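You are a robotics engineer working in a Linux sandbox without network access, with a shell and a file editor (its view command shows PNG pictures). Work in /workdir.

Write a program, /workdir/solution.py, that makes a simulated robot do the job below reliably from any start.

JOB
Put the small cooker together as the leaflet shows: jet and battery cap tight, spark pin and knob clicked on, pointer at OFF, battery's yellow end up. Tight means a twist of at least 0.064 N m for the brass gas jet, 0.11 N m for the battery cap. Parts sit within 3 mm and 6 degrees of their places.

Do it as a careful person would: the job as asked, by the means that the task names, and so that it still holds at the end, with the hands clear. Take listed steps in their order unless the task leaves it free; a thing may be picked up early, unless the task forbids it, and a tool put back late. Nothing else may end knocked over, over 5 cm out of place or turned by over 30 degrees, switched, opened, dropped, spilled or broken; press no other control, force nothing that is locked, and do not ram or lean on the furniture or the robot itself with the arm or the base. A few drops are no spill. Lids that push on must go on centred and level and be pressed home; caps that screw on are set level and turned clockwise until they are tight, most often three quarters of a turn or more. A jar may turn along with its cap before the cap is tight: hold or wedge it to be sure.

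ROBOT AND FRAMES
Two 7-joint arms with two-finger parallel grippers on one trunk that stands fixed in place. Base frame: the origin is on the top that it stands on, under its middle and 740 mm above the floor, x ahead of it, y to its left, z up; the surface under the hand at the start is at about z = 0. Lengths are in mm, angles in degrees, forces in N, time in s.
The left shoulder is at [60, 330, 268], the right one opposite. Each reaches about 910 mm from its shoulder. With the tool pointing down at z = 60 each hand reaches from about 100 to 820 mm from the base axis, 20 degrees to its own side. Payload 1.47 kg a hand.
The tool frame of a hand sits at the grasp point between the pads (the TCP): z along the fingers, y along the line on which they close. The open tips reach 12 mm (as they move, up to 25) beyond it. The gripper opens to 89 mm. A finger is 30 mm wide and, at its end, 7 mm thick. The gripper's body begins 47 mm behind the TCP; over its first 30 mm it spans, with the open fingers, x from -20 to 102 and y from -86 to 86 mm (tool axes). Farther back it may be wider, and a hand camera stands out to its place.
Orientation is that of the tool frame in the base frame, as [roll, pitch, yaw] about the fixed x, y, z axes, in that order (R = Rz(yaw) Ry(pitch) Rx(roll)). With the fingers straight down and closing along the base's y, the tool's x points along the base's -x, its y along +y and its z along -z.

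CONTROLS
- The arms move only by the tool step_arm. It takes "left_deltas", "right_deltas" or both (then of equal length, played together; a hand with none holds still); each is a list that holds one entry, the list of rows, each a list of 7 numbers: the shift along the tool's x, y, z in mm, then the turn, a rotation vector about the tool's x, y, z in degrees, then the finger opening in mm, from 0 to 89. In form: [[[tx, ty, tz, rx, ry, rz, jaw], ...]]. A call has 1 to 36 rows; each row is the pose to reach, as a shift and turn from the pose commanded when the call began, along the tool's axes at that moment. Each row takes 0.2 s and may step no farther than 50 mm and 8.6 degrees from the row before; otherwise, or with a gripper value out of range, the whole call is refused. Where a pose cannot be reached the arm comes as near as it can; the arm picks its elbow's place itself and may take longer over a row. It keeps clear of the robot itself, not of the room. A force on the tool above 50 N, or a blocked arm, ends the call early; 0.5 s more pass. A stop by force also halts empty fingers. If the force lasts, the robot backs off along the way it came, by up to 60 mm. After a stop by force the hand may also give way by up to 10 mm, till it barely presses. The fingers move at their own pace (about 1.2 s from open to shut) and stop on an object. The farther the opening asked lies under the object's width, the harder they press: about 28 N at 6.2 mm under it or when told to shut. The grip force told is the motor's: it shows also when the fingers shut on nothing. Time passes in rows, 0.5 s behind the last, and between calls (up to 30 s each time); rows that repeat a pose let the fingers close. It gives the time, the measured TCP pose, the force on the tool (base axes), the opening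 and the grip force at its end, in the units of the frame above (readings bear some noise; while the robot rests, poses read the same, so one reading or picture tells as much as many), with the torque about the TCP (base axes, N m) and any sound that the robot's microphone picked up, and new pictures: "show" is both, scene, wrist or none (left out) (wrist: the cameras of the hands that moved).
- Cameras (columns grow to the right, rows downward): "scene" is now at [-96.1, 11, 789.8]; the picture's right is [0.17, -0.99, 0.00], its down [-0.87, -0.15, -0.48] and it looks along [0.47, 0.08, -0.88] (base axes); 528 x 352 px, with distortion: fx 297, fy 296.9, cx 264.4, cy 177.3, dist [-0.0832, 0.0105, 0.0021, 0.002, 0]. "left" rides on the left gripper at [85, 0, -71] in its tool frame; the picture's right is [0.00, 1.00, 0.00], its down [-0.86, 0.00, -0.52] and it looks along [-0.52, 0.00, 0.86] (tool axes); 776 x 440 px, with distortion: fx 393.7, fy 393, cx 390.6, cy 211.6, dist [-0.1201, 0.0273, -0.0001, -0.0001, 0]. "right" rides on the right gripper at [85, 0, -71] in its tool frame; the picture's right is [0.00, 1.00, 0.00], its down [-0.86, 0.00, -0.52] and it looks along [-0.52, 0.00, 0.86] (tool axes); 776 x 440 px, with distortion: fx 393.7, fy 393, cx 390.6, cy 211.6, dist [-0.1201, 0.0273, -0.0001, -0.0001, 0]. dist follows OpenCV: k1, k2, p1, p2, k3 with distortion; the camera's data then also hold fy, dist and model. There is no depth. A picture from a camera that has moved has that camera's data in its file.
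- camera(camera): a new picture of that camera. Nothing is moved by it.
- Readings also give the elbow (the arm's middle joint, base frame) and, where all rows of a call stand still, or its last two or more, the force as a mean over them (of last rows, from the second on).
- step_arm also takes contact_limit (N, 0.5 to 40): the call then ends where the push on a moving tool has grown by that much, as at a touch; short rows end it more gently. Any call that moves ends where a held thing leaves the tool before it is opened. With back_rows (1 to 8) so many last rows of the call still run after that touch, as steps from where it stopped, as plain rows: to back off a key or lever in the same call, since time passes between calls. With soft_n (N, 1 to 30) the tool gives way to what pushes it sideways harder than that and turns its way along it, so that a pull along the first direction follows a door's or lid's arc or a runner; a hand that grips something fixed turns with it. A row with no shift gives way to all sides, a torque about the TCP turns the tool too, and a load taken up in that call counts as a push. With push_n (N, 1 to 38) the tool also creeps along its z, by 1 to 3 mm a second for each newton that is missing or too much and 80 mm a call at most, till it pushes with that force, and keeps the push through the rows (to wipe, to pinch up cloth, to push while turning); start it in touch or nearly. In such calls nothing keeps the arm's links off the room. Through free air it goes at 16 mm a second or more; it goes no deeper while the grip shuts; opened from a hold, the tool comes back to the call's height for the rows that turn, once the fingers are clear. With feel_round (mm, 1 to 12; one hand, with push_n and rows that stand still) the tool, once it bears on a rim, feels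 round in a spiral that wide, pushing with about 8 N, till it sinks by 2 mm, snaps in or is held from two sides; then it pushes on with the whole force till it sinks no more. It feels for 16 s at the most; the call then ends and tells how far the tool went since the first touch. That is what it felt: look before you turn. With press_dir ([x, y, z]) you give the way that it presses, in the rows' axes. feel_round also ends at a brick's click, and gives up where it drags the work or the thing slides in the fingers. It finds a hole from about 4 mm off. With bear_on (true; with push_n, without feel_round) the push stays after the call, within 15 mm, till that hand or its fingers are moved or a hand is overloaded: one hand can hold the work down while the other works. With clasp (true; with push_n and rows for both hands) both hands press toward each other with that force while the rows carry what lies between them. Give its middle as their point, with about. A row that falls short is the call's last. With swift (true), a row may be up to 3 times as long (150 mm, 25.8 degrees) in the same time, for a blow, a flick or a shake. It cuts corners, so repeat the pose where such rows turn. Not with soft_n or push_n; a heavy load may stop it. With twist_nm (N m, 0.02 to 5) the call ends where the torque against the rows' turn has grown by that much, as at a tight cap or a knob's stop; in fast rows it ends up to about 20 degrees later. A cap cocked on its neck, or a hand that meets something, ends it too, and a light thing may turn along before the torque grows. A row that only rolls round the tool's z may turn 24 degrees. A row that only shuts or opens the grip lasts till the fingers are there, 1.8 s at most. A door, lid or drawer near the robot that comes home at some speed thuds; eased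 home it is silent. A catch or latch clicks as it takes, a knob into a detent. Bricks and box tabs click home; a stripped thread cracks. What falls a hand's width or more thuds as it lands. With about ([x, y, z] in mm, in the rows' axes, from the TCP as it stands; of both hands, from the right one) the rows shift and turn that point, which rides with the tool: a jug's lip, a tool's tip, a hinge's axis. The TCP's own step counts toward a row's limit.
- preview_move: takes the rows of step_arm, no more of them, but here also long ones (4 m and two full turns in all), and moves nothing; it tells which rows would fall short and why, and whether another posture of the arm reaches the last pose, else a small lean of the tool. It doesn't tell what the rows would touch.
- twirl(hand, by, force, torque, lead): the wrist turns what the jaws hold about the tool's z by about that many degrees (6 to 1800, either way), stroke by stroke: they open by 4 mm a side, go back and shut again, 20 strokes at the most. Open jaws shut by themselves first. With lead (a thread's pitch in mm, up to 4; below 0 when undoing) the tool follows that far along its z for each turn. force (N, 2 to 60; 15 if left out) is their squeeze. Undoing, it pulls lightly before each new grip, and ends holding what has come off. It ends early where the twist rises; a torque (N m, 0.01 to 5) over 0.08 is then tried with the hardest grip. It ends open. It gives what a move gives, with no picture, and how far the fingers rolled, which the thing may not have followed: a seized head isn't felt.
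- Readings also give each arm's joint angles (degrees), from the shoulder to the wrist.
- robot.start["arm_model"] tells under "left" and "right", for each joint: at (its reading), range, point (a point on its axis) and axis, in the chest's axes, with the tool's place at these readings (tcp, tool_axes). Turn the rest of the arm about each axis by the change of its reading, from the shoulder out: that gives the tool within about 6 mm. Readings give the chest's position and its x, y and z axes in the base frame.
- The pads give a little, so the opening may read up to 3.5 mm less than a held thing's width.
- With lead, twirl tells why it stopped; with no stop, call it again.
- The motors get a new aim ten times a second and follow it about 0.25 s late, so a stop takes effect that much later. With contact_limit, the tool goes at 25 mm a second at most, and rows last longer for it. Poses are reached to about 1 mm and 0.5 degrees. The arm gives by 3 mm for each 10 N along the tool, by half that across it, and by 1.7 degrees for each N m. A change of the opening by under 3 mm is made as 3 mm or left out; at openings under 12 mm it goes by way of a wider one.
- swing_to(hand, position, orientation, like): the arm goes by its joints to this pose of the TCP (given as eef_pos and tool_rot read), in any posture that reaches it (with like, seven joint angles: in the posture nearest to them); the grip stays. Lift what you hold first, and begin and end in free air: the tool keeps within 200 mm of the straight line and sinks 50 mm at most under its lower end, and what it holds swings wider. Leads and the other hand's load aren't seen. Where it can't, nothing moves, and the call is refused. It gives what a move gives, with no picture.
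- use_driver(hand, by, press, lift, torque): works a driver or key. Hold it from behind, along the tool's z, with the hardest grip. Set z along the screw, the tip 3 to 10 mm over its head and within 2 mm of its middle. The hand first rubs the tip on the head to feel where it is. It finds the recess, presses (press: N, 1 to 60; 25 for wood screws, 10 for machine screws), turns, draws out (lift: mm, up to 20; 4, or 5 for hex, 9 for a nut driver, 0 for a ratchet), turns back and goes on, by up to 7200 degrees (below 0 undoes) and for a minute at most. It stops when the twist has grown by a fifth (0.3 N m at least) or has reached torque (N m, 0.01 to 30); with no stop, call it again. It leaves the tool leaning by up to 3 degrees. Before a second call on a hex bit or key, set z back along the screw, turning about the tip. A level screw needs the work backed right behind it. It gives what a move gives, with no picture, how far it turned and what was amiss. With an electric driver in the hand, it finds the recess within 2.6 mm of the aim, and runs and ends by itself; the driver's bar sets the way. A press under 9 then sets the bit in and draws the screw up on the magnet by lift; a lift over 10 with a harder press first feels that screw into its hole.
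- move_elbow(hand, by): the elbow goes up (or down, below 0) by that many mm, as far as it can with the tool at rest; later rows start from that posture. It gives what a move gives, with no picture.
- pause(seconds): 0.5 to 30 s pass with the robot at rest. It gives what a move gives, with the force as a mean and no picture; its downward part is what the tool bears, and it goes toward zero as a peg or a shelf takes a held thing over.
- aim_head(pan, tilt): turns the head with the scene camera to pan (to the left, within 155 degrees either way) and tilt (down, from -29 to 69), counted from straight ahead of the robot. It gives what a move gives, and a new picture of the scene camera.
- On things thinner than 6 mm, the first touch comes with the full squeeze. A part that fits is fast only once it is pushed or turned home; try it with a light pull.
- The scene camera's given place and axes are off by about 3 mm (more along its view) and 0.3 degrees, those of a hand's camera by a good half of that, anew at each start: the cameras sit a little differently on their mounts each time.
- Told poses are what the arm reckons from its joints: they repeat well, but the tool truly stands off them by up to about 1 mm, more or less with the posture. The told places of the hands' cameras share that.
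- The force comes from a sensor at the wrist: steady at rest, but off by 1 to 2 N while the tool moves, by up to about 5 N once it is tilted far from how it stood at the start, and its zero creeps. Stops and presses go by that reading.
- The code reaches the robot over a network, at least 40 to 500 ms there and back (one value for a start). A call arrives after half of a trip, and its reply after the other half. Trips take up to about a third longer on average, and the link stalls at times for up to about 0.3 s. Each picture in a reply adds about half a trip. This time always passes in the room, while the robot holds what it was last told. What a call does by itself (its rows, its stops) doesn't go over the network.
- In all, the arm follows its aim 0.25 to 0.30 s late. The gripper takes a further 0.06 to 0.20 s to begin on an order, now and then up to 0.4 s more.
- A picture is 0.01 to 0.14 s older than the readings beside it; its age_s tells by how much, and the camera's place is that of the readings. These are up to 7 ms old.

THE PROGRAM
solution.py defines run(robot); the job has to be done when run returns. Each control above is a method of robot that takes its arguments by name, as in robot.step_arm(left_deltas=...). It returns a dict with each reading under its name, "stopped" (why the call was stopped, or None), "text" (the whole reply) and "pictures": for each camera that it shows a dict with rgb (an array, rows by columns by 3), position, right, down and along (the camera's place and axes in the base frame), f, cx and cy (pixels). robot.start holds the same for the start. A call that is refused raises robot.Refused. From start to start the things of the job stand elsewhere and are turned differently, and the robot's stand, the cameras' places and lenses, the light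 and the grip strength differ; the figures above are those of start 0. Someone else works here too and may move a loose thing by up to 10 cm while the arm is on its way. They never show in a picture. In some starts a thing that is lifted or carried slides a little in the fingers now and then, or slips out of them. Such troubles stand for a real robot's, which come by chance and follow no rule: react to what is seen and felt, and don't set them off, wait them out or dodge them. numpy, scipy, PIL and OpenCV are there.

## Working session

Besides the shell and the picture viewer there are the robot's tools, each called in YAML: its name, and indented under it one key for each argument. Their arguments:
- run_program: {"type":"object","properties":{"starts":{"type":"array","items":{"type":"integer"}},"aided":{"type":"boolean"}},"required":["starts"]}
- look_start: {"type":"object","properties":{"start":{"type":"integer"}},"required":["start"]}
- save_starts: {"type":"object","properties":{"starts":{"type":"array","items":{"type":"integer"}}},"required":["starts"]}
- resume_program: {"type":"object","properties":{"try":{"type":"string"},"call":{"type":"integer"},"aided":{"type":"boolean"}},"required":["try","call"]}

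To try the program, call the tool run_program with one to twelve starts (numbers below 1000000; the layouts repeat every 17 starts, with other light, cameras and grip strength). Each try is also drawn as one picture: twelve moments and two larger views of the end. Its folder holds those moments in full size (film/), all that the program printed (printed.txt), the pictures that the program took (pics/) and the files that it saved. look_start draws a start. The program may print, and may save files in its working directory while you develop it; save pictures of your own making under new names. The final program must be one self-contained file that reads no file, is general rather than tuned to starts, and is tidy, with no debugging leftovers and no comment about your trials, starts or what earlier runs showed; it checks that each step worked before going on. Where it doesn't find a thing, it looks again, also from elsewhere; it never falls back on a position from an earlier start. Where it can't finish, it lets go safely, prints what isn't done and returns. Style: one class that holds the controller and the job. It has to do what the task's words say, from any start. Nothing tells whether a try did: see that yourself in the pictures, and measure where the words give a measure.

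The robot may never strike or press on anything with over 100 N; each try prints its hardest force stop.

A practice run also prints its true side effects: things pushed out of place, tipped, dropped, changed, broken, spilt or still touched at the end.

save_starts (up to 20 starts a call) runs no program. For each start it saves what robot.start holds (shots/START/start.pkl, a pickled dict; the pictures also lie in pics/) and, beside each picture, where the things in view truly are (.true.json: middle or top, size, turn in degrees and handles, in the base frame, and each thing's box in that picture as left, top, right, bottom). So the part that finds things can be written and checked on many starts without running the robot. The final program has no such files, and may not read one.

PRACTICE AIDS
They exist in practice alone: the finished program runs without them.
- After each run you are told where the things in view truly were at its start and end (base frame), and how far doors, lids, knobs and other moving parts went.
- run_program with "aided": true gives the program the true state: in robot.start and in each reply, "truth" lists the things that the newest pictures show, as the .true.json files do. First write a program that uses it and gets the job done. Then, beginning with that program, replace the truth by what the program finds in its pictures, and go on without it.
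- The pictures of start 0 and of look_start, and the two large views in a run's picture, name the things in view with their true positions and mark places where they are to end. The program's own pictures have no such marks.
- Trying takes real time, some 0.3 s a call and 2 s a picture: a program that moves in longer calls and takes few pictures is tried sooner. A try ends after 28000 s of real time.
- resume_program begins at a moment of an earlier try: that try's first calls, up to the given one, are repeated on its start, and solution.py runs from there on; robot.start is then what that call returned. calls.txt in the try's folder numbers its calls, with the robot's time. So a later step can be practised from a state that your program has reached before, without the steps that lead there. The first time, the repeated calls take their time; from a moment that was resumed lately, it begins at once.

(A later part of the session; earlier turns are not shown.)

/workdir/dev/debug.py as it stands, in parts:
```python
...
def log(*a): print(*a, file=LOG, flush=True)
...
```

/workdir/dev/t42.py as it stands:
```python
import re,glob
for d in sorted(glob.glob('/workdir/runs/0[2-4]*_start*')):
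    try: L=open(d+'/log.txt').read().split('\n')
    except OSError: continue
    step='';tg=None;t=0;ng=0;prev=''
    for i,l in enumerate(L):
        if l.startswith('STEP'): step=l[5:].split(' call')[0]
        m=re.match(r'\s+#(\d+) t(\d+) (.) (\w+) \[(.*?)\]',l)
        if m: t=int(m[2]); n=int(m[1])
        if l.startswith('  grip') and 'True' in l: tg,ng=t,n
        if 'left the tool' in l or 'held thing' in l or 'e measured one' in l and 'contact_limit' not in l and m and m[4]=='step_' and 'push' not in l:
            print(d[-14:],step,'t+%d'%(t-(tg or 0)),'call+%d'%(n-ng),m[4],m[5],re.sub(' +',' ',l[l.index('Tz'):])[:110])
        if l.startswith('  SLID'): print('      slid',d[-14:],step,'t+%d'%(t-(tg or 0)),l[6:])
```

```bash
cd /workdir; for s in 129 133 139 143 148 152; do echo == $s; grep -E "^STEP|DROP|home|FAILED|grip |plan .*None|enter" runs/046_start$s/log.txt | cut -c1-130 | awk '/^STEP/{printf "\n%s %s %s:", $1,$2,$3; next} /DROP/{printf " DROP(%s)", $NF; next} /home/{printf " home=%s", ($0 ~ /True/)?"T":"F"; next} /FAILED/{printf " FAILED"; next} /grip/{printf " grip=%s", ($0 ~ /True/)?"T":"F"; next} /plan/{printf " noplan"; next} /enter/{printf " enter=%s", ($0 ~ /True/)?"T":"F"}'; echo; done
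```

```text
== 129

STEP jet call: grip=T DROP(40) grip=T home=T
STEP spark pin: grip=T DROP(9) grip=T enter=T enter=T grip=T enter=T home=T
STEP burner cup: grip=T DROP(13) home=T
STEP drip ring: grip=T DROP(15) home=T
STEP flame ring: grip=T DROP(57) FAILED
STEP crown call: grip=T DROP(12) FAILED
STEP collar call: grip=T DROP(38) grip=T enter=T home=T
STEP knob call: grip=T DROP(52) grip=T home=T
STEP battery call: grip=T DROP(8) home=T
STEP battery cap: grip=T DROP(18) grip=T home=T
STEP pot stand: grip=T DROP(19) home=T
== 133

STEP jet call: grip=T DROP(24) grip=T home=T
STEP spark pin: grip=T DROP(18) noplan noplan FAILED
STEP burner cup: grip=T DROP(13) home=T
STEP drip ring: grip=T DROP(16) home=F grip=T enter=T home=T
STEP flame ring: grip=T DROP(15) home=T
STEP crown call: grip=T DROP(16) home=T
STEP collar call: grip=T DROP(14) home=T
STEP knob call: grip=T DROP(30) grip=T enter=T home=T
STEP battery call: grip=T DROP(11) home=T
STEP battery cap: grip=T DROP(17) grip=T home=T
STEP pot stand: grip=T DROP(50) home=T
== 139

STEP jet call: grip=T DROP(6) grip=T home=T
STEP spark pin: grip=T DROP(64) noplan noplan noplan noplan noplan noplan noplan noplan noplan noplan noplan noplan noplan noplan noplan noplan noplan noplan noplan noplan noplan noplan FAILED
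STEP burner cup: grip=T DROP(29) FAILED
STEP drip ring: grip=T DROP(8) home=T
STEP flame ring: grip=T DROP(26) FAILED
STEP crown call: grip=T DROP(10) FAILED
STEP collar call: grip=T DROP(32) home=T
STEP knob call: grip=T DROP(57) grip=T enter=T home=T
STEP battery call: grip=T DROP(9) home=T
STEP battery cap: grip=T DROP(13) grip=T home=T
STEP pot stand: grip=T DROP(5) home=T
== 143

STEP jet call: grip=T DROP(60) grip=T home=T
STEP spark pin: grip=T DROP(5) noplan noplan noplan noplan noplan noplan noplan noplan noplan noplan noplan noplan noplan noplan noplan noplan noplan noplan noplan noplan noplan noplan FAILED
STEP burner cup: grip=T DROP(20) home=T
STEP drip ring: grip=T DROP(52) grip=T enter=T home=T
STEP flame ring: grip=T DROP(11) home=T
STEP crown call: grip=T DROP(15) home=T
STEP collar call: grip=T DROP(23) home=T
STEP knob call: grip=T grip=T DROP(48) grip=T enter=T FAILED
STEP battery call: grip=T grip=T FAILED
STEP battery cap: grip=T DROP(10) FAILED
STEP pot stand: grip=T DROP(36) grip=T enter=T home=T
== 148

STEP jet call: grip=T DROP(13) grip=T home=T
STEP spark pin: grip=T DROP(17) noplan noplan noplan noplan FAILED
STEP burner cup: grip=F grip=T DROP(5) home=T
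STEP drip ring: grip=T DROP(7) home=T
STEP flame ring: grip=T DROP(23) home=T
STEP crown call: grip=T DROP(38) home=T
STEP collar call: grip=T DROP(17) home=T
STEP knob call: grip=T DROP(7) grip=T enter=T home=T
STEP battery call: grip=T DROP(59) noplan grip=T grip=T grip=T enter=T home=T
STEP battery cap: grip=T DROP(15) grip=T home=T
STEP pot stand: grip=T DROP(53) home=F grip=F home=F grip=T enter=T home=T
== 152

STEP jet call: grip=F grip=T DROP(23) grip=T home=T
STEP spark pin: grip=T DROP(21) grip=T enter=F FAILED
STEP burner cup: grip=T DROP(62) FAILED
STEP drip ring: grip=T DROP(4) home=T
STEP flame ring: grip=T DROP(30) noplan noplan noplan noplan noplan noplan FAILED
STEP crown call: grip=T DROP(10) grip=F FAILED
STEP collar call: grip=T DROP(24) home=T
STEP knob call: grip=T DROP(55) grip=T home=T
STEP battery call: grip=T DROP(62) grip=T grip=F
```

```bash
cd /workdir/dev; python3 t42.py 2>&1 | grep -v "041_\|046_\|earm on\|robot's body" | cut -c1-170 | head -70; ls ../runs | sed 's/_start.*//' | uniq -c | tail -25
```

```text
      slid uns/033_start0 spark pin t+8  spark pin [ 1.3 -0.3 -2.5] 1
      slid uns/033_start0 drip ring t+8  drip ring [ 0.1 -1.6  3.9] 1
      slid ns/033_start10 drip ring t+7  drip ring [ 0.7 -1.3  3. ] 1
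      slid ns/033_start10 drip ring t+7  drip ring [ 0.6 -1.1  4.5] 1
      slid ns/033_start12 drip ring t+8  drip ring [ 0.5 -2.2  2.8] 1
      slid ns/033_start12 flame ring t+16  flame ring [0.  0.1 3.9] 0
ns/033_start12 crown t+3 call+2 step_ 196.3 324.4  53.6 Tz-0.01 w4.8 {'contact_limit': 10} STOP e held thing left the tool; the commanded pose is now the measured one
      slid uns/033_start2 drip ring t+6  drip ring [-0.1  1.   3. ] 1
      slid uns/033_start6 jet t+11  jet [ 0.2  0.5 -2.9] 0
      slid uns/033_start6 spark pin t+11  spark pin [ 1.1  0.2 -2.8] 1
      slid uns/033_start6 collar t+9  collar [ 0.1  0.6 -2.8] 1
      slid uns/033_start7 knob t+9  knob [0.3 0.4 5.1] 1
      slid uns/033_start7 knob t+9  knob [ 0.3 -0.1  2.8] 1
      slid ns/034_start10 spark pin t+11  spark pin [ 2.3 -0.4 -1.9] 1
ns/034_start10 flame ring t+4 call+2 step_  87.5 158.4 138.  Tz0.02 w0.0 STOP e held thing left the tool; the commanded pose is now the measured one 
      slid ns/034_start11 flame ring t+9  flame ring [ 1.1 -0.1  1. ] 3
      slid ns/034_start14 knob t+8  knob [ 0.  -0.4  4.7] 0
uns/034_start6 burner cup t+4 call+2 step_  61.5 485.  159.  Tz0.00 w19.2 STOP e held thing left the tool; the commanded pose is now the measured one 
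      slid ns/035_start14 battery cap t+8  battery cap [0.4 0.2 2. ] 4
      slid ns/035_start14 battery cap t+11  battery cap [ 0.5 -0.1  1. ] 4
      slid uns/035_start9 spark pin t+9  spark pin [2.7 0.8 0.7] 22
      slid uns/035_start9 spark pin t+12  spark pin [ 4.   1.  -0.4] 7
      slid uns/035_start9 burner cup t+137  burner cup [0.3 0.5 2.3] 4
      slid uns/035_start9 burner cup t+264  burner cup [-0.4  0.5  1.9] 3
      slid uns/035_start9 burner cup t+132  burner cup [-1.1 -0.1  4.3] 6
      slid uns/035_start9 burner cup t+268  burner cup [-1.3 -0.6  2.9] 4
      slid uns/035_start9 burner cup t+257  burner cup [-0.4  0.2  2.2] 3
      slid uns/035_start9 burner cup t+383  burner cup [-0.9  0.   2.1] 3
      slid uns/035_start9 burner cup t+136  burner cup [-0.1 -0.3  2.3] 3
      slid uns/035_start9 burner cup t+274  burner cup [-0.8 -0.3  1.4] 3
      slid uns/035_start9 burner cup t+129  burner cup [-0.2  0.2  2.1] 4
      slid uns/035_start9 burner cup t+256  burner cup [0.  0.3 2. ] 4
      slid uns/035_start9 burner cup t+128  burner cup [-0.6 -0.3  3.1] 8
      slid uns/035_start9 burner cup t+258  burner cup [-1.6 -0.6  3.4] 9
      slid uns/035_start9 burner cup t+378  burner cup [-1.7  0.3  1.2] 5
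      slid uns/035_start9 battery cap t+7  battery cap [ 0.7 -0.9  1.4] 3
      slid uns/035_start9 battery cap t+9  battery cap [ 0.3 -0.3  1.7] 5
s/038_start104 pot stand t+3 call+2 step_ 411.5 367.1 171.6 Tz-0.02 w0.0 STOP e held thing left the tool; the commanded pose is now the measured one 
      slid s/038_start104 pot stand t+7  pot stand [1.1 0.4 7.1] 3
      slid s/038_start105 pot stand t+7  pot stand [0.5 0.2 6.7] 2
      slid s/038_start106 battery cap t+12  battery cap [1.3 0.2 0. ] 5
      slid s/038_start108 jet t+7  jet [ 1.1  0.7 -2.9] 0
      slid s/038_start108 battery cap t+9  battery cap [ 0.8 -0.3  1.3] 5
s/038_start111 flame ring t+2 call+2 step_ 105.8 496.6  52.2 Tz0.00 w17.7 STOP e held thing left the tool; the commanded pose is now the measured one 
s/038_start118 drip ring t+4 call+3 swing  347.3 -275.   169.4 Tz-0.03 w0.0 STOP e held thing left the tool; the commanded pose is now the measured one [ 14 -32 -3 156 -2
s/040_start120 drip ring t+3 call+2 step_ 332.9 -91.5 169.  Tz-0.01 w0.0 STOP e held thing left the tool; the commanded pose is now the measured one 
      slid s/040_start120 drip ring t+7  drip ring [-0.   1.4  5.9] 2
      slid s/040_start120 flame ring t+15  flame ring [-1.3 -0.2  1.2] 3
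      slid s/040_start127 drip ring t+7  drip ring [-0.   0.4  5.2] 2
      slid s/040_start127 crown t+13  crown [-0.9 -0.4  7.2] 7
      slid s/040_start127 crown t+15  crown [ 1.9  0.6 -0.8] 3
s/040_start127 pot stand t+4 call+2 step_ 375.8 380.5 184.7 Tz0.00 w0.0 STOP e held thing left the tool; the commanded pose is now the measured one 
      slid s/040_start140 flame ring t+7  flame ring [0.8 0.3 6.2] 0
      slid s/040_start142 battery cap t+9  battery cap [ 1.   0.  -8.1] 0
      slid s/040_start142 battery cap t+13  battery cap [ 3.3 -0.8 -1.3] 11
      slid s/040_start142 pot stand t+10  pot stand [ 1.7 -0.5 12.8] 5
      1 022
      1 023
      6 024
      3 025
      1 026
      1 027
      1 028
      1 029
      1 030
      1 031
      1 032
     12 033
     12 034
      8 035
      1 036
      1 037
     12 038
      1 039
     12 040
      6 041
     12 042
      1 043
      1 044
      1 045
      6 046
```

```bash
cd /workdir/dev; ./lg 046 129 "spark pin" 110 all | cut -c1-190
```

```text
STEP spark pin call 136 real 633
 plan spark pin m 0.8 to [240.9 -113. 50. ] right [-11.5 0. 35.9] lean 0 cost 336 0.1s
 #137 t329 r swing [378.1 -541.2 176.3] yaw90 F [-0.6 0.3 -0.1] Tz0.00 w88.4 [-30 -13 -4 140 -1 54 57] 
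 #138 t331 r [378. -540.7 176. ] yaw90 F [-0.7 0.2 0. ] Tz0.00 w49.6 
 #139 look
 see spark pin 0.52 True [378.4 -529.5 4. ] err [0.4 -0.5 -0. ] tt 0 [139]
 #140 t333 r [377.9 -541.4 87.1] yaw90 F [-0.6 0.2 0. ] Tz0.01 w17.6 
 #141 look
 see spark pin 0.72 True [378.4 -529.2 4. ] err [0.4 -0.2 0. ] tt 0 [139, 141]
 #142 t337 r [378.7 -540.6 40.2] yaw90 F [-0.5 0.2 0.1] Tz0.01 w17.6 {cl6} 
 #143 look
 see spark pin 0.68 True [378.4 -529. 4.1] err [0.4 0. 0.1] tt 0 [139, 141, 143]
 #144 t339 r [378.4 -540.5 39.9] yaw90 F [-0.7 0.4 0. ] Tz0.01 w12.0 
 grip spark pin True
 #145 t341 r [378. -540.4 56.1] yaw90 F [-0.7 0.2 -0.2] Tz0.00 w12.0 {cl10} 
 #146 t343 r [378.4 -540.3 175.9] yaw90 F [-0.6 0.2 -0.2] Tz0.01 w12.0 
 #147 t345 r swing [244.2 -124. 175.5] yaw112 F [-0.8 0.2 -0.3] Tz0.01 w12.0 [48 -36 0 158 0 59 116] ELBOW -429
 #148 t346 r [244.9 -124.1 175.9] yaw112 F [-0.9 0.2 0. ] Tz0.01 w12.0 ELBOW -428
 #149 look
 held spark pin [-11.9 0. 36.1] was [-11.6 0. 36.1] lean [0. 0. 0.] err [0.4 0.9 -0.2] tt 0
 see body 0.80 True [254.7 -147.8 0.1] yaw21.9 err [-0. 0.7 0.1] yaw-0.1 tt 0 [149]
 seat spark pin [240.8 -113.3 50. ] body-based [240.8 -113.3 50.1] true [240.8 -114. 50. ]
 #150 t350 r [245.1 -123.6 122. ] yaw112 F [-0.6 0.2 0.1] Tz0.01 w12.0 {cl8} 
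 #151 look
 held spark pin [-11.9 0. 36.1] was [-11.9 0. 36.1] lean [-0. 0. 0.] err [-0.4 1.4 -0.1] tt 0
 see body 0.81 True [254.7 -147.8 0.2] yaw21.9 err [0. 0.7 0.2] yaw-0.1 tt 0 [149, 151]
 seat spark pin [240.8 -113.3 50. ] body-based [240.8 -113.3 50.2] true [240.8 -114. 50. ]
 #152 t352 r [244.5 -123.6 107.3] yaw112 F [-0.8 0.2 -0.2] Tz0.01 w12.0 
 DROP spark pin over rim 9
 #153 t353 r [244.7 -124.1 107.4] yaw112 F [-0.7 0.4 0. ] Tz0.01 w18.8 
 #154 t355 r [244.6 -123.8 152.7] yaw112 F [-0.7 0.2 0. ] Tz0.01 w18.8 
 #155 t356 r [244.9 -123.7 152.6] yaw112 F [-0.7 0.3 0. ] Tz0.01 w0.0 
 #156 t358 r [244.8 -124.2 176.3] yaw112 F [-0.7 0.1 -0.1] Tz0.00 w0.0 ELBOW -429
 #157 t359 r [244.8 -124.3 176. ] yaw112 F [-0.8 0.2 -0.2] Tz0.01 w16.8 ELBOW -428
 #158 t361 r [244.8 -124.3 175.9] yaw112 F [-0.8 0.2 -0.1] Tz0.01 w88.8 ELBOW -428
 #159 look
 see spark pin 0.71 True [240.7 -113. 51.5] yaw111.9 err [0.7 -0. 0.5] tt 0 [159]
 plan spark pin m 0.8 to [240.8 -113.3 50.2] right [-11.5 0. 35.9] lean 0 cost 485 0.0s
 #160 t363 r swing [244.8 -124.3 175.9] yaw112 F [-0.9 0.1 -0.2] Tz0.01 w88.8 [48 -36 0 158 0 59 116] ELBOW -428
 #161 t364 r [244.9 -123.2 175.9] yaw112 F [-0.6 0.1 -0.1] Tz0.01 w49.6 ELBOW -428
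 #162 look
 see spark pin 0.71 True [240.6 -112.8 51.5] yaw111.9 err [0.6 0.2 0.5] tt 0 [162]
 #163 t366 r [244.4 -123.5 131. ] yaw112 F [-0.7 0. 0.2] Tz0.01 w17.6 
 #164 look
 see spark pin 0.74 True [240.6 -112.9 51.5] yaw111.9 err [0.6 0.1 0.5] tt 0 [162, 164]
 #165 t370 r [244.6 -123.5 87.4] yaw112 F [-0.6 0.4 0. ] Tz0.01 w17.6 {cl6} 
 #166 look
 see spark pin 0.66 True [240.6 -112.9 51.5] yaw111.9 err [0.6 0.1 0.5] tt 0 [162, 164, 166]
 #167 t372 r [244.6 -123.5 87.6] yaw112 F [-0.6 0.4 0.1] Tz0.01 w12.0 
 grip spark pin True
 #168 t375 r [244.7 -123. 83. ] yaw112 F [-6.9 -4.5 18.6] Tz0.10 w12.0 {'push_n': 20} HEARD snap 
 #169 t377 r [244.4 -123.1 83. ] yaw112 F [-1.7 2.7 2.4] Tz0.02 w12.0 
 #170 t378 r [244.4 -123.1 83. ] yaw112 F [-0.9 4. 0.1] Tz0.00 w12.0 
 #171 t380 r [244.3 -123.1 83.1] yaw112 F [1. 6.3 -0.2] Tz-0.03 w12.0 
 #172 t381 r [244.4 -123.1 83.1] yaw112 F [-0.6 4.2 0.2] Tz-0.02 w12.0 
 #173 t385 r [244.4 -122.6 75.7] yaw112 F [-9.7 -6.7 27.5] Tz0.13 w12.0 {'push_n': 28} 
 #174 t386 r [244.3 -122.5 75.7] yaw112 F [-7.6 0.7 11.5] Tz0.10 w12.0 
 #175 t388 r [244.3 -122.5 75.7] yaw112 F [-4.2 5.1 0.3] Tz0.08 w12.0 
 #176 t390 r [244.2 -122.9 75.7] yaw112 F [-2.4 6.6 0.1] Tz0.03 w12.0 
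 #177 t391 r [244.2 -122.9 75.7] yaw112 F [-4. 5.3 0.1] Tz0.03 w12.0 
 #178 t394 r [244.5 -123.7 175.9] yaw112 F [-1. 0.4 0. ] Tz0.01 w12.0 HEARD pop 
 #179 t395 r swing [244.5 -123.7 175.7] yaw112 F [-0.9 0.5 -0.2] Tz0.01 w12.0 [48 -36 0 158 0 59 116] ELBOW -428
 #180 t396 r [244.5 -123.7 175.7] yaw112 F [-1. 0.5 -0.1] Tz0.01 w12.0 ELBOW -428
 #181 look
 held spark pin [-11.4 -0. 35.9] was [-11.4 0. 35.9] lean [-0. 0. 0.] err [0.3 1.8 -10.3] tt 0
 SLID spark pin [1.6 0.9 -10.3] 0
 see body 0.79 True [254.7 -149.7 0.1] yaw22.3 err [0.6 0.7 0.1] yaw-0.7 tt 0 [181]
 seat spark pin [240.5 -115.4 50. ] body-based [240.5 -115.3 50.1] true [239.5 -116.2 50. ]
 #182 t400 r [244.6 -125.5 121.4] yaw112 F [-0.9 0.2 0.2] Tz0.01 w12.0 {cl8} 
 #183 look
 held spark pin [-11.4 0. 35.9] was [-11.4 -0. 35.9] lean [0. 0. 0.] err [0.3 2. -10.6] tt 0
 SLID spark pin [1.8 1. -10.6] 0
 see body 0.80 True [254.7 -149.7 0.1] yaw22.4 err [0.6 0.8 0.1] yaw-0.6 tt 0 [181, 183]
 seat spark pin [240.5 -115.3 50. ] body-based [240.5 -115.3 50.1] true [239.5 -116.2 50. ]
 #184 t403 r [244.4 -125.6 101.4] yaw112 F [-0.7 0.2 0.1] Tz0.01 w12.0 {cl8} 
 #185 t406 r [245.1 -124.7 87.1] yaw112 F [-1.5 0.8 0.3] Tz0.02 w12.0 {cl2.5} STOP 
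 enter spark pin True foot 51.1 calls 1
 #186 t409 r [244.6 -124.6 75.6] yaw113 F [-8.1 -3.1 19.9] Tz0.07 w12.0 {'push_n': 20} 
 #187 t411 r [244.6 -124.6 75.7] yaw113 F [-2.9 1.5 5.8] Tz0.06 w12.0 
 #188 t412 r [244.5 -125.1 75.9] yaw112 F [-0.9 2.8 0.5] Tz0.00 w12.0 
 #189 t414 r [244.4 -125. 77.5] yaw112 F [-1.2 3.6 -0.5] Tz0.00 w12.0 
 #190 t415 r [244.5 -124.8 76.8] yaw112 F [-1. 0.7 1.8] Tz0.00 w12.0 
 #191 t419 r [244.6 -124.4 75.6] yaw113 F [-9.6 -7.1 28.1] Tz0.07 w12.0 {'push_n': 28} 
 #192 t420 r [244.5 -124.4 75.7] yaw113 F [-4.3 -0.7 10.9] Tz0.06 w12.0 
 #193 t422 r [244.7 -124.9 75.8] yaw112 F [-0.7 2. 0.7] Tz0.01 w12.0 
 #194 t424 r [244.3 -124.9 78.4] yaw112 F [-0.8 1.2 -0.1] Tz0.01 w12.0 
 #195 t425 r [244.4 -125. 76.9] yaw112 F [-1.1 2.8 0.5] Tz0.00 w12.0 
 #196 t428 r [244.4 -125.3 174.9] yaw112 F [-0.9 0.2 -0.1] Tz0.01 w12.0 
 #197 t429 r [244.4 -125.5 174.6] yaw112 F [-0.7 0.2 0.1] Tz0.01 w12.0 
 #198 look
 held spark pin [-11.4 0. 35.9] was [-11.4 0. 35.9] lean [0. 0. 0.] err [-0. 1. -10.4] tt 0
 SLID spark pin [0.9 0.4 -10.4] 0
 see body 0.78 True [254.6 -150.1 -0. ] yaw22.5 err [0.5 0.4 -0. ] yaw-0.5 tt 0 [198]
 seat spark pin [240.4 -115.8 50. ] body-based [240.4 -115.7 50. ] true [239.5 -116.2 50. ]
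 #199 t432 r [244.6 -126.6 122.2] yaw112 F [-0.8 -0.1 0.3] Tz0.01 w12.0 {cl8} 
 #200 look
 held spark pin [-11.5 0.1 35.9] was [-11.4 0. 35.9] lean [0. 0. 0.] err [0.2 1.9 -10.8] tt 0
 SLID spark pin [1.7 0.9 -10.8] 0
 see body 0.77 True [254.7 -150.1 0.1] yaw22.5 err [0.7 0.4 0.1] yaw-0.5 tt 0 [198, 200]
 seat spark pin [240.5 -115.8 50. ] body-based [240.5 -115.7 50.1] true [239.5 -116.2 50. ]
 #201 t435 r [244.7 -126.7 102.3] yaw112 F [-0.5 0.1 0.2] Tz0.01 w12.0 {cl8} 
 #202 t438 r [244.5 -125.7 86.7] yaw112 F [-1.1 0.7 0.6] Tz0.01 w12.0 {cl2.5} STOP 
 enter spark pin True foot 50.7 calls 1
 #203 t442 r [244.7 -125.1 75.6] yaw113 F [-7.1 -3.8 20.2] Tz0.06 w12.0 {'push_n': 20} 
 #204 t443 r [244.7 -125.4 75.7] yaw112 F [-1.3 1.8 3.2] Tz0.01 w12.0 
 #205 t444 r [244.3 -125.7 75.7] yaw112 F [-1.1 3.1 0.9] Tz0.00 w12.0 
 #206 t446 r [244.4 -125.8 77.4] yaw112 F [-0.6 4.2 -0.8] Tz-0.01 w12.0 
 #207 t448 r [244.4 -125.6 76.8] yaw112 F [-1.3 3.2 2.3] Tz0.01 w12.0 
 #208 t451 r [244.6 -125. 75.7] yaw113 F [-9.3 -6.6 28.6] Tz0.07 w12.0 {'push_n': 28} 
 #209 t453 r [244.6 -125. 75.8] yaw113 F [-3.9 -0.3 11.5] Tz0.06 w12.0 
```

```bash
cd /workdir/dev; cat > t43.py <<'E'
import re,glob,sys
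for d in sorted(glob.glob('/workdir/runs/03[38]_start*')+glob.glob('/workdir/runs/040_start*')+glob.glob('/workdir/runs/034_start*')):
    L=open(d+'/log.txt').read().split('\n')
    for name in sys.argv[1:]:
        step='';out=[];on=False
        for l in L:
            if l.startswith('STEP'): step=l[5:].split(' call')[0]
            if step!=name: continue
            if l.startswith('  enter'): on=True; out.append('|'+l.split('foot')[1].split('calls')[0]); continue
            m=re.match(r'\s+#(\d+) t(\d+) (.) (\w+) \[(.*?)\].*F \[(.*?)\].* w(\S+)',l)
            if on and m:
                z=float(m[5].split()[2]); F=[float(x) for x in m[6].split()]
                if float(m[7])>14: on=False; continue
                out.append('%s%.1f/%.0f%s'%('P' if 'push_n' in l else '',z,F[2],'*' if 'HEARD' in l else ''))
        print(d[-12:],' '.join(out)[:170])
E
python3 t43.py "spark pin"; python3 t43.py knob | tail -25
```

```text
s/033_start0 | 50.0  P83.9/22* 83.9/10 84.0/3 84.0/0 84.0/-5 84.0/-0
s/033_start1 | 50.8  P86.1/21* 86.1/10 86.2/3 86.2/3 86.2/0 86.2/-3 86.2/-0
/033_start10 | 53.4  P83.1/19* 83.0/4 83.1/1 83.1/-6 83.1/-2
/033_start11 
/033_start12 | 50.0  P83.8/20* 84.0/7 84.0/3 84.0/1 84.0/-4 83.9/0
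s/033_start2 | 55.0  P85.2/20* 85.2/4 85.2/1 85.3/-3 85.2/1
s/033_start3 
s/033_start4 | 50.6  P85.5/20* 85.5/9 85.5/3 85.5/1 85.6/1 85.6/-0 85.7/-4 85.7/-1
s/033_start6 | 50.4  P85.6/19* 85.6/7 85.6/3 85.6/-1 85.6/-5 85.6/-0
s/033_start7 | 50.4  P85.6/20* 85.7/8 85.7/2 85.7/2 85.7/0 85.7/-4 85.7/0
s/033_start8 | 50.5  P85.1/20* 85.2/7 85.2/3 85.1/0 85.2/-7 85.2/-3
s/033_start9 | 52.1  P85.3/20* 85.4/4 85.4/0 85.5/-8 85.4/-3
s/034_start1 | 51.0  P85.6/19* 85.6/10 85.6/3 85.7/2 85.7/-2 85.7/2 P83.3/28 83.3/18 83.4/8 83.4/2 83.4/2 83.4/0 83.4/-3 83.4/0
/034_start10 | 49.2  P85.8/21* 85.9/5 85.9/0 85.9/-5 85.9/-0
/034_start11 | 51.0  P81.4/18* 81.5/4 81.5/1 81.5/-4 81.6/1
/034_start13 | 50.6  P85.2/20* 85.2/4 85.2/1 85.2/-6 85.2/0
/034_start14 | 51.4  P85.4/20* 85.5/9 85.4/3 85.5/0 85.5/-5 85.5/-0
/034_start15 | 51.0  P85.5/22* 85.5/8 85.6/2 85.6/0 85.7/-5 85.6/-0
/034_start16 | 55.4  P85.5/20* 85.5/7 85.5/2 85.6/-3 85.6/2
/034_start17 | 54.8  P85.9/20* 85.9/8 85.9/3 85.9/3 85.9/1 86.0/-3 86.0/0
/034_start22 | 51.3  P85.4/19* 85.4/7 85.4/4 85.4/0 85.4/-4 85.4/0
s/034_start3 | 51.5  P82.9/19* 82.9/4 82.9/2 82.9/-1 82.9/-6 82.9/-1
s/034_start6 | 51.0  P85.5/19* 85.5/9 85.5/3 85.5/1 85.5/-3 85.5/-1
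s/034_start8 | 51.0  P85.4/19* 85.4/8 85.4/2 85.4/-1 85.4/-5 85.4/-1
038_start102 | 50.8  P85.1/19* 85.2/10 85.2/2 85.2/3 85.2/0 85.2/-5 85.2/-2
038_start104 | 51.2  P84.9/21* 84.9/6 84.9/1 85.0/-6 85.0/-1
038_start105 | 51.2  P82.1/18* 82.0/4 82.0/1 82.0/-4 82.0/1
038_start106 | 51.4  P85.8/20* 85.8/10 85.9/3 85.9/1 85.9/-5 85.9/-1
038_start107 | 50.9  P85.6/19* 85.7/7 85.7/4 85.7/3 85.7/0 85.7/-4 85.7/0
038_start108 | 52.5  P84.4/20* 84.4/9 84.5/3 84.5/-1 84.5/-4 84.5/-1
038_start109 | 51.0  P84.6/19* 84.6/7 84.7/3 84.9/1 84.9/-3 84.9/2
038_start111 | 51.1  P85.9/18* 85.9/10 85.9/2 85.9/2 85.9/0 85.9/-3 86.0/1 P82.8/28 82.8/18 82.9/8 82.9/2 82.9/0 82.9/-3 82.9/0
038_start114 | 51.2  P85.1/20* 85.2/7 85.2/1 85.2/-5 85.2/-0
038_start115 | 51.3  P85.9/19* 85.9/3 85.9/0 85.9/-6 85.9/-0
038_start117 | 55.8  P82.4/18* 82.4/7 82.4/0 82.4/-4 82.4/0
038_start118 | 50.6  P84.6/20* 84.7/6 84.7/3 84.7/-0 84.7/-4 84.7/0
040_start120 | 51.2  P84.6/19* 84.6/8 84.6/3 84.7/2 84.7/-2 84.7/1 P75.5/27 75.5/18 75.5/7 75.5/2 75.5/0 75.5/-4 75.5/0
040_start127 | 51.1  P85.6/20* 85.6/8 85.6/1 85.6/-6 85.6/-0
040_start129 | 51.2  P80.7/19* 80.7/2 80.7/-0 80.7/-6 80.7/-0
040_start130 | 51.2  P83.7/19* 83.6/4 83.6/2 83.6/-0 83.7/-5 83.7/-0
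040_start133 | 52.2  P85.8/19* 85.8/8 85.8/4 85.9/2 85.9/-6 85.9/-2
040_start136 | 51.0  P86.1/19* 86.1/10 86.1/3 86.1/0 86.2/-5 86.1/-0
040_start139 | 51.1  P84.5/19* 84.5/4 84.5/2 84.5/-0 84.6/-5 84.6/-0
040_start140 | 51.5  P85.6/20* 85.7/9 85.7/3 85.7/-0 85.8/-6 85.8/-1
040_start142 | 51.0  P84.3/19* 84.4/7 84.4/3 84.4/2 84.3/0 84.1/-5 84.0/-0
040_start143 | 51.2  P85.3/18* 85.3/6 85.3/3 85.3/0 85.3/-6 85.3/-1
040_start148 | 51.5  P84.5/19* 84.6/8 84.6/2 84.6/0 84.7/-4 84.6/0
040_start152 | 51.2  P86.1/21* 86.1/7 86.2/0 86.2/-6 86.2/-1
s/034_start8 | 81.7  P118.8/22* 118.8/-0 118.8/-7 118.8/-0
038_start102 | 84.6  P118.1/24* 118.1/10 118.1/0 118.1/-5 118.1/-1
038_start104 | 80.8  P119.1/22* 119.1/9 119.1/2 119.1/0 119.1/-6 119.1/-4
038_start105 | 80.5  P119.1/22* 119.1/7 119.1/-0 119.1/-6 119.1/-1
038_start106 | 81.0  P119.3/23* 119.3/9 119.3/2 119.3/-0 119.3/-3 119.3/1
038_start107 | 84.9  P119.0/21* 118.9/9 119.0/3 119.0/1 119.0/-3 119.0/-1
038_start108 | 80.2  P118.4/20* 118.3/5 118.3/2 118.3/-1 118.4/-9 118.4/-4
038_start109 | 80.8  P119.1/22* 119.1/10 119.1/2 119.1/0 119.1/-4 119.1/0
038_start111 | 80.8  P119.2/22* 119.2/8 119.2/1 119.2/-4 119.2/-0
038_start114 | 80.9  P119.1/22* 119.1/10 119.1/4 119.1/0 119.1/-4 119.1/0
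038_start115 | 81.1  P118.9/20* 118.9/5 118.9/-0 118.9/-6 118.9/-1
038_start117 | 80.6  P118.8/21* 118.8/6 118.8/0 118.8/-5 118.8/0
038_start118 | 80.5  P118.9/21* 119.0/8 119.0/3 119.0/-1 119.0/-8 119.0/-3
040_start120 | 80.1  P118.6/23* 118.6/9 118.6/0 118.6/-6 118.6/-0
040_start127 | 82.4  P119.1/22* 119.1/4 119.1/0 119.1/-6 119.1/0
040_start129 | 81.0  P119.0/21* 119.0/10 119.0/0 119.0/-5 119.0/-0
040_start130 | 80.8  P118.8/21* 118.8/6 118.8/0 118.8/-5 118.8/-0
040_start133 | 80.8  P118.7/23* 118.7/9 118.7/-0 118.7/-6 118.7/-1
040_start136 | 80.7  P118.7/22* 118.7/8 118.7/0 118.7/-6 118.7/-0
040_start139 | 81.0  P118.5/21* 118.5/8 118.5/1 118.5/-5 118.5/-3
040_start140 | 82.6  P121.0/21* 121.0/10 121.0/1 121.0/-2 121.0/-6 121.0/-2
040_start142 | 80.7  P118.0/20* 118.0/5 118.0/2 118.0/-1 118.0/-8 118.0/-3
040_start143 | 80.5  P119.0/20* 119.0/8 119.0/2 119.0/0 119.0/-6 119.0/-1
040_start148 | 80.8  P118.8/20* 118.8/8 118.8/3 118.8/0 118.8/-6 118.8/-0
040_start152 | 81.2  P119.7/24* 119.7/10 119.7/0 119.7/-6 119.7/-1
```

```bash
cd /workdir/dev; cat lab.py; cat ed.py; cat lg; grep -h "home" ../runs/046_start*/log.txt | cut -c1-150; nproc
```

```text
import pickle, glob, sys, os, time
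D='/workdir/dev/'
for f in ('p_head.py','p_kin.py','p_shape.py','p_parts.py','p_see.py'): exec(open(D+f).read())
np.set_printoptions(precision=2, suppress=True, linewidth=170)
R0='/workdir/runs/'
NOM=pose_of([85,0,-71],np.array([[0,1,0],[-0.856,0,-0.517],[-0.517,0,0.856]]).T); NOM[:3,:3]=Rotation.from_matrix(NOM[:3,:3]).as_matrix()
MOUNTS=pickle.load(open(D+'mounts.pkl','rb')) if os.path.exists(D+'mounts.pkl') else {}
NAMES={'body':'small cooker body','jet':'brass gas jet','flame ring':'brass flame ring','crown':'burner crown','collar':'knob collar','knob':'flame knob','battery':'ignition battery','pot stand':'round pot stand'}
def load(n, hand=None, cal=True):
    n=n if n.startswith('/') else R0+n
    d=pickle.load(open(n+'.pkl','rb')); p,R=d['pose']; start=int(n.split('_start')[1].split('/')[0])
    if hand is None:
        b=os.path.basename(n)
        if start==0: hand='right' if (np.array(d['pic']['position'])-p-R@[85,0,-71])[2]<0 else 'left'
        else: hand='left' if any(k in b for k in ('left','sv_0','sv_3','burner','flamering','stand')) else 'right'
    v=make_view(d['pic'],hand,pose_of(p,R),MOUNTS.get((start,hand),NOM) if cal else NOM,d.get('width') or 89)
    v.name=os.path.basename(n); v.truth={t['name']:t for t in d.get('truth') or []}; v.pic=d['pic']; v.rgb=(v.tone/16)**2-25
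    return v
def truth(views,name):
    for v in views[::-1]:
        t=v.truth.get(NAMES.get(name,name))
        if t:
            R=turn(2,t['yaw']+90*(name=='knob')); p=at_height(t['centre'],t['foot_top_z'][0])
            return pose_of(p+(R@[-57.5,0,0] if name=='body' else 0),R)
def crop(v, things, size=420, pad=12, draw=True, others=None, whole=False):
    s,T=things[0]; px=project(v,carry(T,s.points))[0]; px=np.clip(px,0,CANVAS)
    c=(px.min(0)+px.max(0))/2; half=(px.max(0)-px.min(0)).max()/2+pad; k=size/(2*half)
    M=np.array([[k,0,size/2-k*c[0]],[0,k,size/2-k*c[1]]]); sz=(size,size)
    if whole: M=np.eye(3)[:2]*size/900; sz=(size,size*510//900)
    im=cv2.warpAffine(v.rgb[:,:,::-1],M,sz,flags=cv2.INTER_CUBIC); im=(np.clip(im/255,0,1)**0.75*255).astype(np.uint8).copy()
    if draw:
        for s,T in things:
            px=project(v,outline(v,s,T,[t for t in things if t[0] is not s]+(v.covers if others is None else others),2000)[0])[0]
            for q in px@M[:,:2].T+M[:,2]:
                if np.abs(q).max()<5000: cv2.circle(im,tuple(int(x) for x in np.round(q*8)),7,(255,0,255),-1,cv2.LINE_AA,3)
    cv2.putText(im,v.name,(4,14),0,0.5,(0,0,255),1)
    return im
def sheet(ims,cols,out='/tmp/a.png'):
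    ims=list(ims)
    while len(ims)%cols: ims.append(ims[0]*0)
    cv2.imwrite(out,np.vstack([np.hstack(ims[i:i+cols]) for i in range(0,len(ims),cols)]))
def six(T): return np.r_[T[:3,3],Rotation.from_matrix(T[:3,:3]).as_rotvec(degrees=True)]
inv=np.linalg.inv
from scipy.spatial import cKDTree
def dimfit(build,P,groups,loose,mount=(1e-3,1e-3),reaches=(3,2,1.5,1.5,1.5),sd=2,others=lambda g:(),hold=0):
    """groups: list of dict(views,T)"""
    P=dict(P); P0=dict(P); keys=list(P); nk=len(keys); NS=lambda P:build(SimpleNamespace(**P))
    for g in groups: g.setdefault('T0',g['T']); g.setdefault('cams',[v.camera.copy() for v in g['views']]); g['x']=np.zeros(12+3*len(g['views']))
    sd0=sd
    for it,reach in enumerate(reaches):
        sd=1e-4 if it<hold else sd0
        s=NS(P); ds=[]
        for k in keys:
            s2=NS({**P,k:P[k]+1e-3})
            if len(s2.points)!=len(s.points): s2=NS({**P,k:P[k]-1e-3}); sg=-1
            else: sg=1
            ds.append(sg*(s2.points-s.points)*1e3 if len(s2.points)==len(s.points) else np.clip(sg*(s2.points[cKDTree(s2.points).query(s.points)[1]]-s.points)*1e3,-1,1))
        ds=np.array(ds); tree=cKDTree(s.points); blocks=[]
        for g in groups:
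            x=g['x']; T=g['T']=pose_of(g['T0'][:3,3])@nudge(x[:6])@pose_of(np.zeros(3),g['T0'][:3,:3]); R=[];O=[];W=[]
            for k,view in enumerate(g['views']):
                view.camera=pose_of(-x[12+3*k:15+3*k])@g['cams'][k]@nudge(x[6:12])
                pts,ac,ln,off,sure=matches(view,s,T,others(g),reach); c=project(view,pts)[1]
                near=np.c_[ac,-np.sum(ac*c[:,:2],1)/c[:,2]]*view.focal/c[:,2:]; far=near@view.camera[:3,:3].T
                row=np.zeros((len(c),nk+len(x))); i=tree.query(carry(inv(T),pts))[1]
                row[:,:nk]=np.einsum('knj,nj->nk',ds[:,i],far@T[:3,:3]); row[:,nk:nk+12]=np.c_[far,np.cross(pts-T[:3,3],far),-near,np.cross(near,c)]; row[:,nk+12+3*k:nk+15+3*k]=far
                R.append(row);O.append(off);W.append(sure**2*np.minimum(ln,8)/12)
            lo=g.get('loose',loose); sp=np.r_[lo[:3],np.radians(lo[3:]),[mount[0]]*3,[np.radians(mount[1])]*3,[0.25]*3*len(g['views'])]
            blocks.append([np.vstack(R),np.concatenate(O),np.concatenate(W),sp,x,np.zeros(nk+len(x))])
        for scale in np.array([1,.6,.4,.3,.3])*reach:
            H=np.eye(nk)/sd**2; b=-np.array([P[k]-P0[k] for k in keys])/sd**2; keep=[]
            for R,O,W,sp,x,step in blocks:
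                w=W/(scale**2+(O-R@step)**2); A=R.T*w@R; c=R.T@(w*O); D=np.linalg.inv(A[nk:,nk:]+np.diag(sp**-2)); e=c[nk:]-x/sp**2
                H+=A[:nk,:nk]-A[:nk,nk:]@D@A[nk:,:nk]; b+=c[:nk]-A[:nk,nk:]@D@e; keep.append((D,e,A[nk:,:nk]))
            dp=np.linalg.solve(H,b)
            for B,(D,e,A) in zip(blocks,keep): B[5]=np.r_[dp,D@(e-A@dp)]
        for k,d in zip(keys,dp): P[k]+=d
        for B in blocks: B[4]+=B[5][nk:]
    print(' '.join('%s=%.2f(%.2f)'%(k,P[k],e) for k,e in zip(keys,np.sqrt(np.diag(inv(H))))))
    return P,NS(P)
def blank(c,r,z0,z1):
    s=shape(lathe([(0,z0),(r,z0),(r,z1),(0,z1)],at=c)); s.crease[:]=False; s.sides[:]=0; s.quads=s.quads[:1]*0; s.normals=s.normals[:1]; return s
FULL={'jet':'brassgasjet','spark pin':'sparkpin','drip ring':'dripring','collar':'knobcollar','knob':'flameknob','battery':'ignitionbattery','battery cap':'batterycap','burner cup':'burnercup','flame ring':'brassflamering','crown':'burnercrown','pot stand':'roundpotstand'}
import json
def metas(run):
    return {m['n']:m for m in pickle.load(open(R0+run+'/meta.pkl','rb'))}
def got(run,n,mount=None):
    m=metas(run)[n]; ns=sorted(metas(run)); fs=sorted((f[:-4] for f in glob.glob(R0+run+'/pics/*.png') if 'scene' not in f),key=lambda f:int(os.path.basename(f).split('_')[0])); base=fs[len(fs)-len(ns)+ns.index(n)]
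    pic=json.load(open(base+'.json')); pic['rgb']=cv2.imread(base+'.png')[:,:,::-1]
    v=make_view(pic,m['hand'],m['tool'],m['mount'] if mount is None else mount,m['width']); v.name='%s#%d'%(run[:3],n); v.truth=m['truth']; v.rgb=(v.tone/16)**2-25; v.m=m; v.raw=pic['rgb']
    return v
def sub(f, *pairs):
    s = open('/workdir/dev/' + f).read()
    for a, b in zip(pairs[::2], pairs[1::2]):
        assert s.count(a) == 1, (s.count(a), a)
        s = s.replace(a, b)
    open('/workdir/dev/' + f, 'w').write(s)
def between(f, a, b, new):
    s = open('/workdir/dev/' + f).read()
    i = s.index(a); j = s.index(b, i) if b else len(s)
    open('/workdir/dev/' + f, 'w').write(s[:i] + new + s[j:])
#!/bin/bash
f=/workdir/runs/$(printf %03d $((10#$1)))_start$2/log.txt
awk -v s="STEP $3 call" '/^STEP/{p=index($0,s)==1} p' $f | { if [ -z "$5" ]; then grep -v "^   #.*[^P] *$\|see body.*True\|  seat" ; else cat; fi; } | sed 's/ommanded pose now lies.*got//; s/truetilt/tt/; s/  */ /g; s/yaw-\?0\.0 //g; s/tilt0\.0 //; s/tilt0 //; s/.contact_limit.: /cl/; s/step_ //; s/\[ /[/g; s/ it found no way.*//' | cut -c1-150 | head -${4:-40}
  home jet True 0.63 [-0.  -0.4  0.  -0.  -0.  -5. ] err [0.9 0.1 0. ] yaw3.0 truetilt 0
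  home spark pin True 0.62 [ 0.2 -0.2  0.   0.   0.  -0. ] err [ 0.5  0.8 -0.8] yaw0.0 truetilt 0
  home burner cup True 0.79 [ 0.3 -0.5  0.   0.  -0.   0. ] err [0.7 0.4 0.1] yaw0.0 truetilt 0
  home drip ring True 0.46 [ 0.7 -1.3  0.   0.   0.   0. ] err [-1.2  0.1  1.1] yaw0.0 truetilt 3
  home collar True 0.90 [-0.1  0.2  0.  -0.  -0.  -0. ] err [ 0.  -0.1  0.1] yaw0.0 truetilt 0
  home knob True 0.69 [ 0.2 -0.1 -0.   0.  -0.   0.8] err [ 0.5 -0.2 -0.2] yaw0.7 truetilt 0
  home battery True 0.73 [ 0.2  0.3  0.   0.  -0.  -0. ] err [ 0.4 -0.4  0.3] yaw0.0 truetilt 0
  home battery cap True 0.65 [ 0.3  1.8  0.  -0.  -0.  -0. ] err [0.3 1.6 0.1] yaw-0.0 truetilt 0
  home pot stand True 0.69 [ 2.2 -0.5  0.   0.   0.  -0.3] err [0.5 0.7 0.1] yaw-0.3 truetilt 0
  home jet True 0.68 [-0.7 -0.3 -0.   0.  -0.   5.9] err [ 0.4 -0.6 -0. ] yaw1.7 truetilt 0
  home burner cup True 0.81 [0.2 0.1 0.  0.  0.  0. ] err [-0.7 -0.1 -0.1] yaw-0.0 truetilt 0
  home drip ring False 0.43 [ 0.  0.  0. -0. -0. -0.] err [-1.6  3.1  1. ] yaw0.0 truetilt 3
  home drip ring True 0.74 [-0.1 -0.2  0.   0.   0.  -0. ] err [-0.4 -0.6 -0. ] yaw-0.0 truetilt 0
  home flame ring True 0.82 [-0.1 -0.5  0.   0.   0.  -0. ] err [-0.2 -0.6 -0.1] yaw-0.0 truetilt 0
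  home crown True 0.80 [ 0.3 -0.1  0.   0.  -0.   0. ] err [ 0.3 -1.3 -0.1] yaw-0.0 truetilt 0
  home collar True 0.91 [ 0.3 -0.3  0.   0.   0.   0. ] err [-0.4 -0.9  0.1] yaw-0.0 truetilt 0
  home knob True 0.68 [ 2.2 -1.8  0.  -0.  -0.  -1. ] err [-0.  -0.9 -0.4] yaw-1.1 truetilt 0
  home battery True 0.70 [ 1.  -0.4  0.   0.   0.  -0. ] err [ 0.1 -0.4 -0.3] yaw-0.0 truetilt 0
  home battery cap True 0.68 [ 2.4 -0.6  0.  -0.  -0.   0. ] err [0.2 0.5 0.1] yaw-0.0 truetilt 0
  home pot stand True 0.30 [ 0.3  0.3  0.   0.  -0.  -0.1] err [0.6 3.3 1.9] yaw0.1 truetilt 5
  home jet True 0.66 [-0.1  0.2  0.  -0.   0.  20.6] err [ 0.6  0.4 -0. ] yaw-1.0 truetilt 0
  home drip ring True 0.49 [ 0.5  0.4  0.   0.  -0.   0. ] err [2.1 0.3 0.9] yaw-0.0 truetilt 2
  home collar True 0.91 [-0.5 -0.3  0.   0.  -0.   0. ] err [-0.  -0.1  0.1] yaw-0.0 truetilt 0
  home knob True 0.61 [-0.4 -0.3  0.   0.  -0.  -0.5] err [ 0.2 -0.4 -0.3] yaw-0.6 truetilt 0
  home battery True 0.71 [ 0.4 -0.5 -0.   0.   0.   0. ] err [-0.  -0.4  0.2] yaw0.0 truetilt 0
  home battery cap True 0.57 [-0.7 -0.7 -0.   0.   0.   0. ] err [ 0.   0.4 -0.1] yaw0.0 truetilt 0
  home pot stand True 0.47 [ 1.8  0.3  0.   0.  -0.   1.9] err [1.1 0.8 0.2] yaw-0.5 truetilt 0
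  home jet True 0.68 [ 0.1 -0.2  0.   0.  -0.  44.5] err [0.3 0.1 0.1] yaw1.3 truetilt 0
  home burner cup True 0.81 [-0.3 -0.   0.  -0.  -0.  -0. ] err [-0.2  0.   0.1] yaw-0.0 truetilt 0
  home drip ring True 0.64 [ 0.4 -0.4  0.  -0.  -0.   0. ] err [-0.9  0.4  0. ] yaw0.0 truetilt 0
  home flame ring True 0.78 [-0.2 -0.1  0.  -0.   0.  -0. ] err [-0.   0.2  0.1] yaw-0.0 truetilt 0
  home crown True 0.69 [ 0.   0.3  0.  -0.  -0.  -0. ] err [-0.3 -0.3  0.1] yaw-0.0 truetilt 0
  home collar True 0.90 [ 0.2 -0.6 -0.   0.   0.  -0. ] err [-0.6 -0.   0.1] yaw-0.0 truetilt 0
  home pot stand True 0.39 [-1.5 -1.8  0.  -0.  -0.   1. ] err [ 0.6  0.7 -0. ] yaw0.6 truetilt 0
  home jet True 0.62 [-0.8  0.5  0.   0.   0.   3.7] err [0.1 0.2 0.1] yaw2.8 truetilt 0
  home burner cup True 0.80 [ 0.3  0.6  0.   0.   0.  -0. ] err [-0.1 -0.3 -0. ] yaw-0.0 truetilt 0
  home drip ring True 0.43 [ 0.1  0.9  0.   0.  -0.  -0. ] err [-0.5  1.9  1. ] yaw0.0 truetilt 2
  home flame ring True 0.77 [ 0.9  0.8  0.  -0.  -0.  -0. ] err [-0.4  0.5  0. ] yaw0.0 truetilt 0
  home crown True 0.67 [ 1.4  1.4  0.   0.   0.  -0. ] err [ 0.2 -0.1  0.1] yaw0.0 truetilt 0
  home collar True 0.89 [ 0.5  0.2  0.   0.   0.  -0. ] err [0.3 0.4 0.2] yaw-0.0 truetilt 0
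  home knob True 0.58 [ 0. -1.  0.  0. -0. -0.] err [ 0.1  0.3 -0.4] yaw0.5 truetilt 0
  home battery True 0.78 [-0.2  0.7  0.   0.   0.   0. ] err [-0.   0.7  0.3] yaw-0.0 truetilt 0
  home battery cap True 0.60 [ 0.5  0.2  0.   0.  -0.  -0. ] err [-0.6  0.2  0.3] yaw0.0 truetilt 0
  home pot stand False 0.19 [ 0.  0.  0. -0. -0.  0.] err [-0.2 -3.8  1.1] yaw0.9 truetilt 6
  home pot stand False 0.18 [ 0.  0.  0. -0. -0.  0.] err [-0.2 -3.8  1.1] yaw0.9 truetilt 6
  home pot stand True 0.51 [-0.4  1.   0.  -0.  -0.   0.2] err [-0.3  0.6 -0.1] yaw0.4 truetilt 0
  home jet True 0.67 [-0.   0.2  0.   0.   0.  26.1] err [ 0.1 -0.2 -0.1] yaw-3.7 truetilt 0
  home drip ring True 0.73 [ 0.2 -0.5  0.   0.  -0.  -0. ] err [0.6 0.5 0. ] yaw0.0 truetilt 0
  home collar True 0.90 [-0.2 -0.2  0.  -0.   0.   0. ] err [0.4 0.5 0.2] yaw0.0 truetilt 0
  home knob True 0.74 [-0.5 -0.4  0.   0.  -0.  -0.7] err [ 0.1  0.6 -0.1] yaw0.9 truetilt 0
2
```

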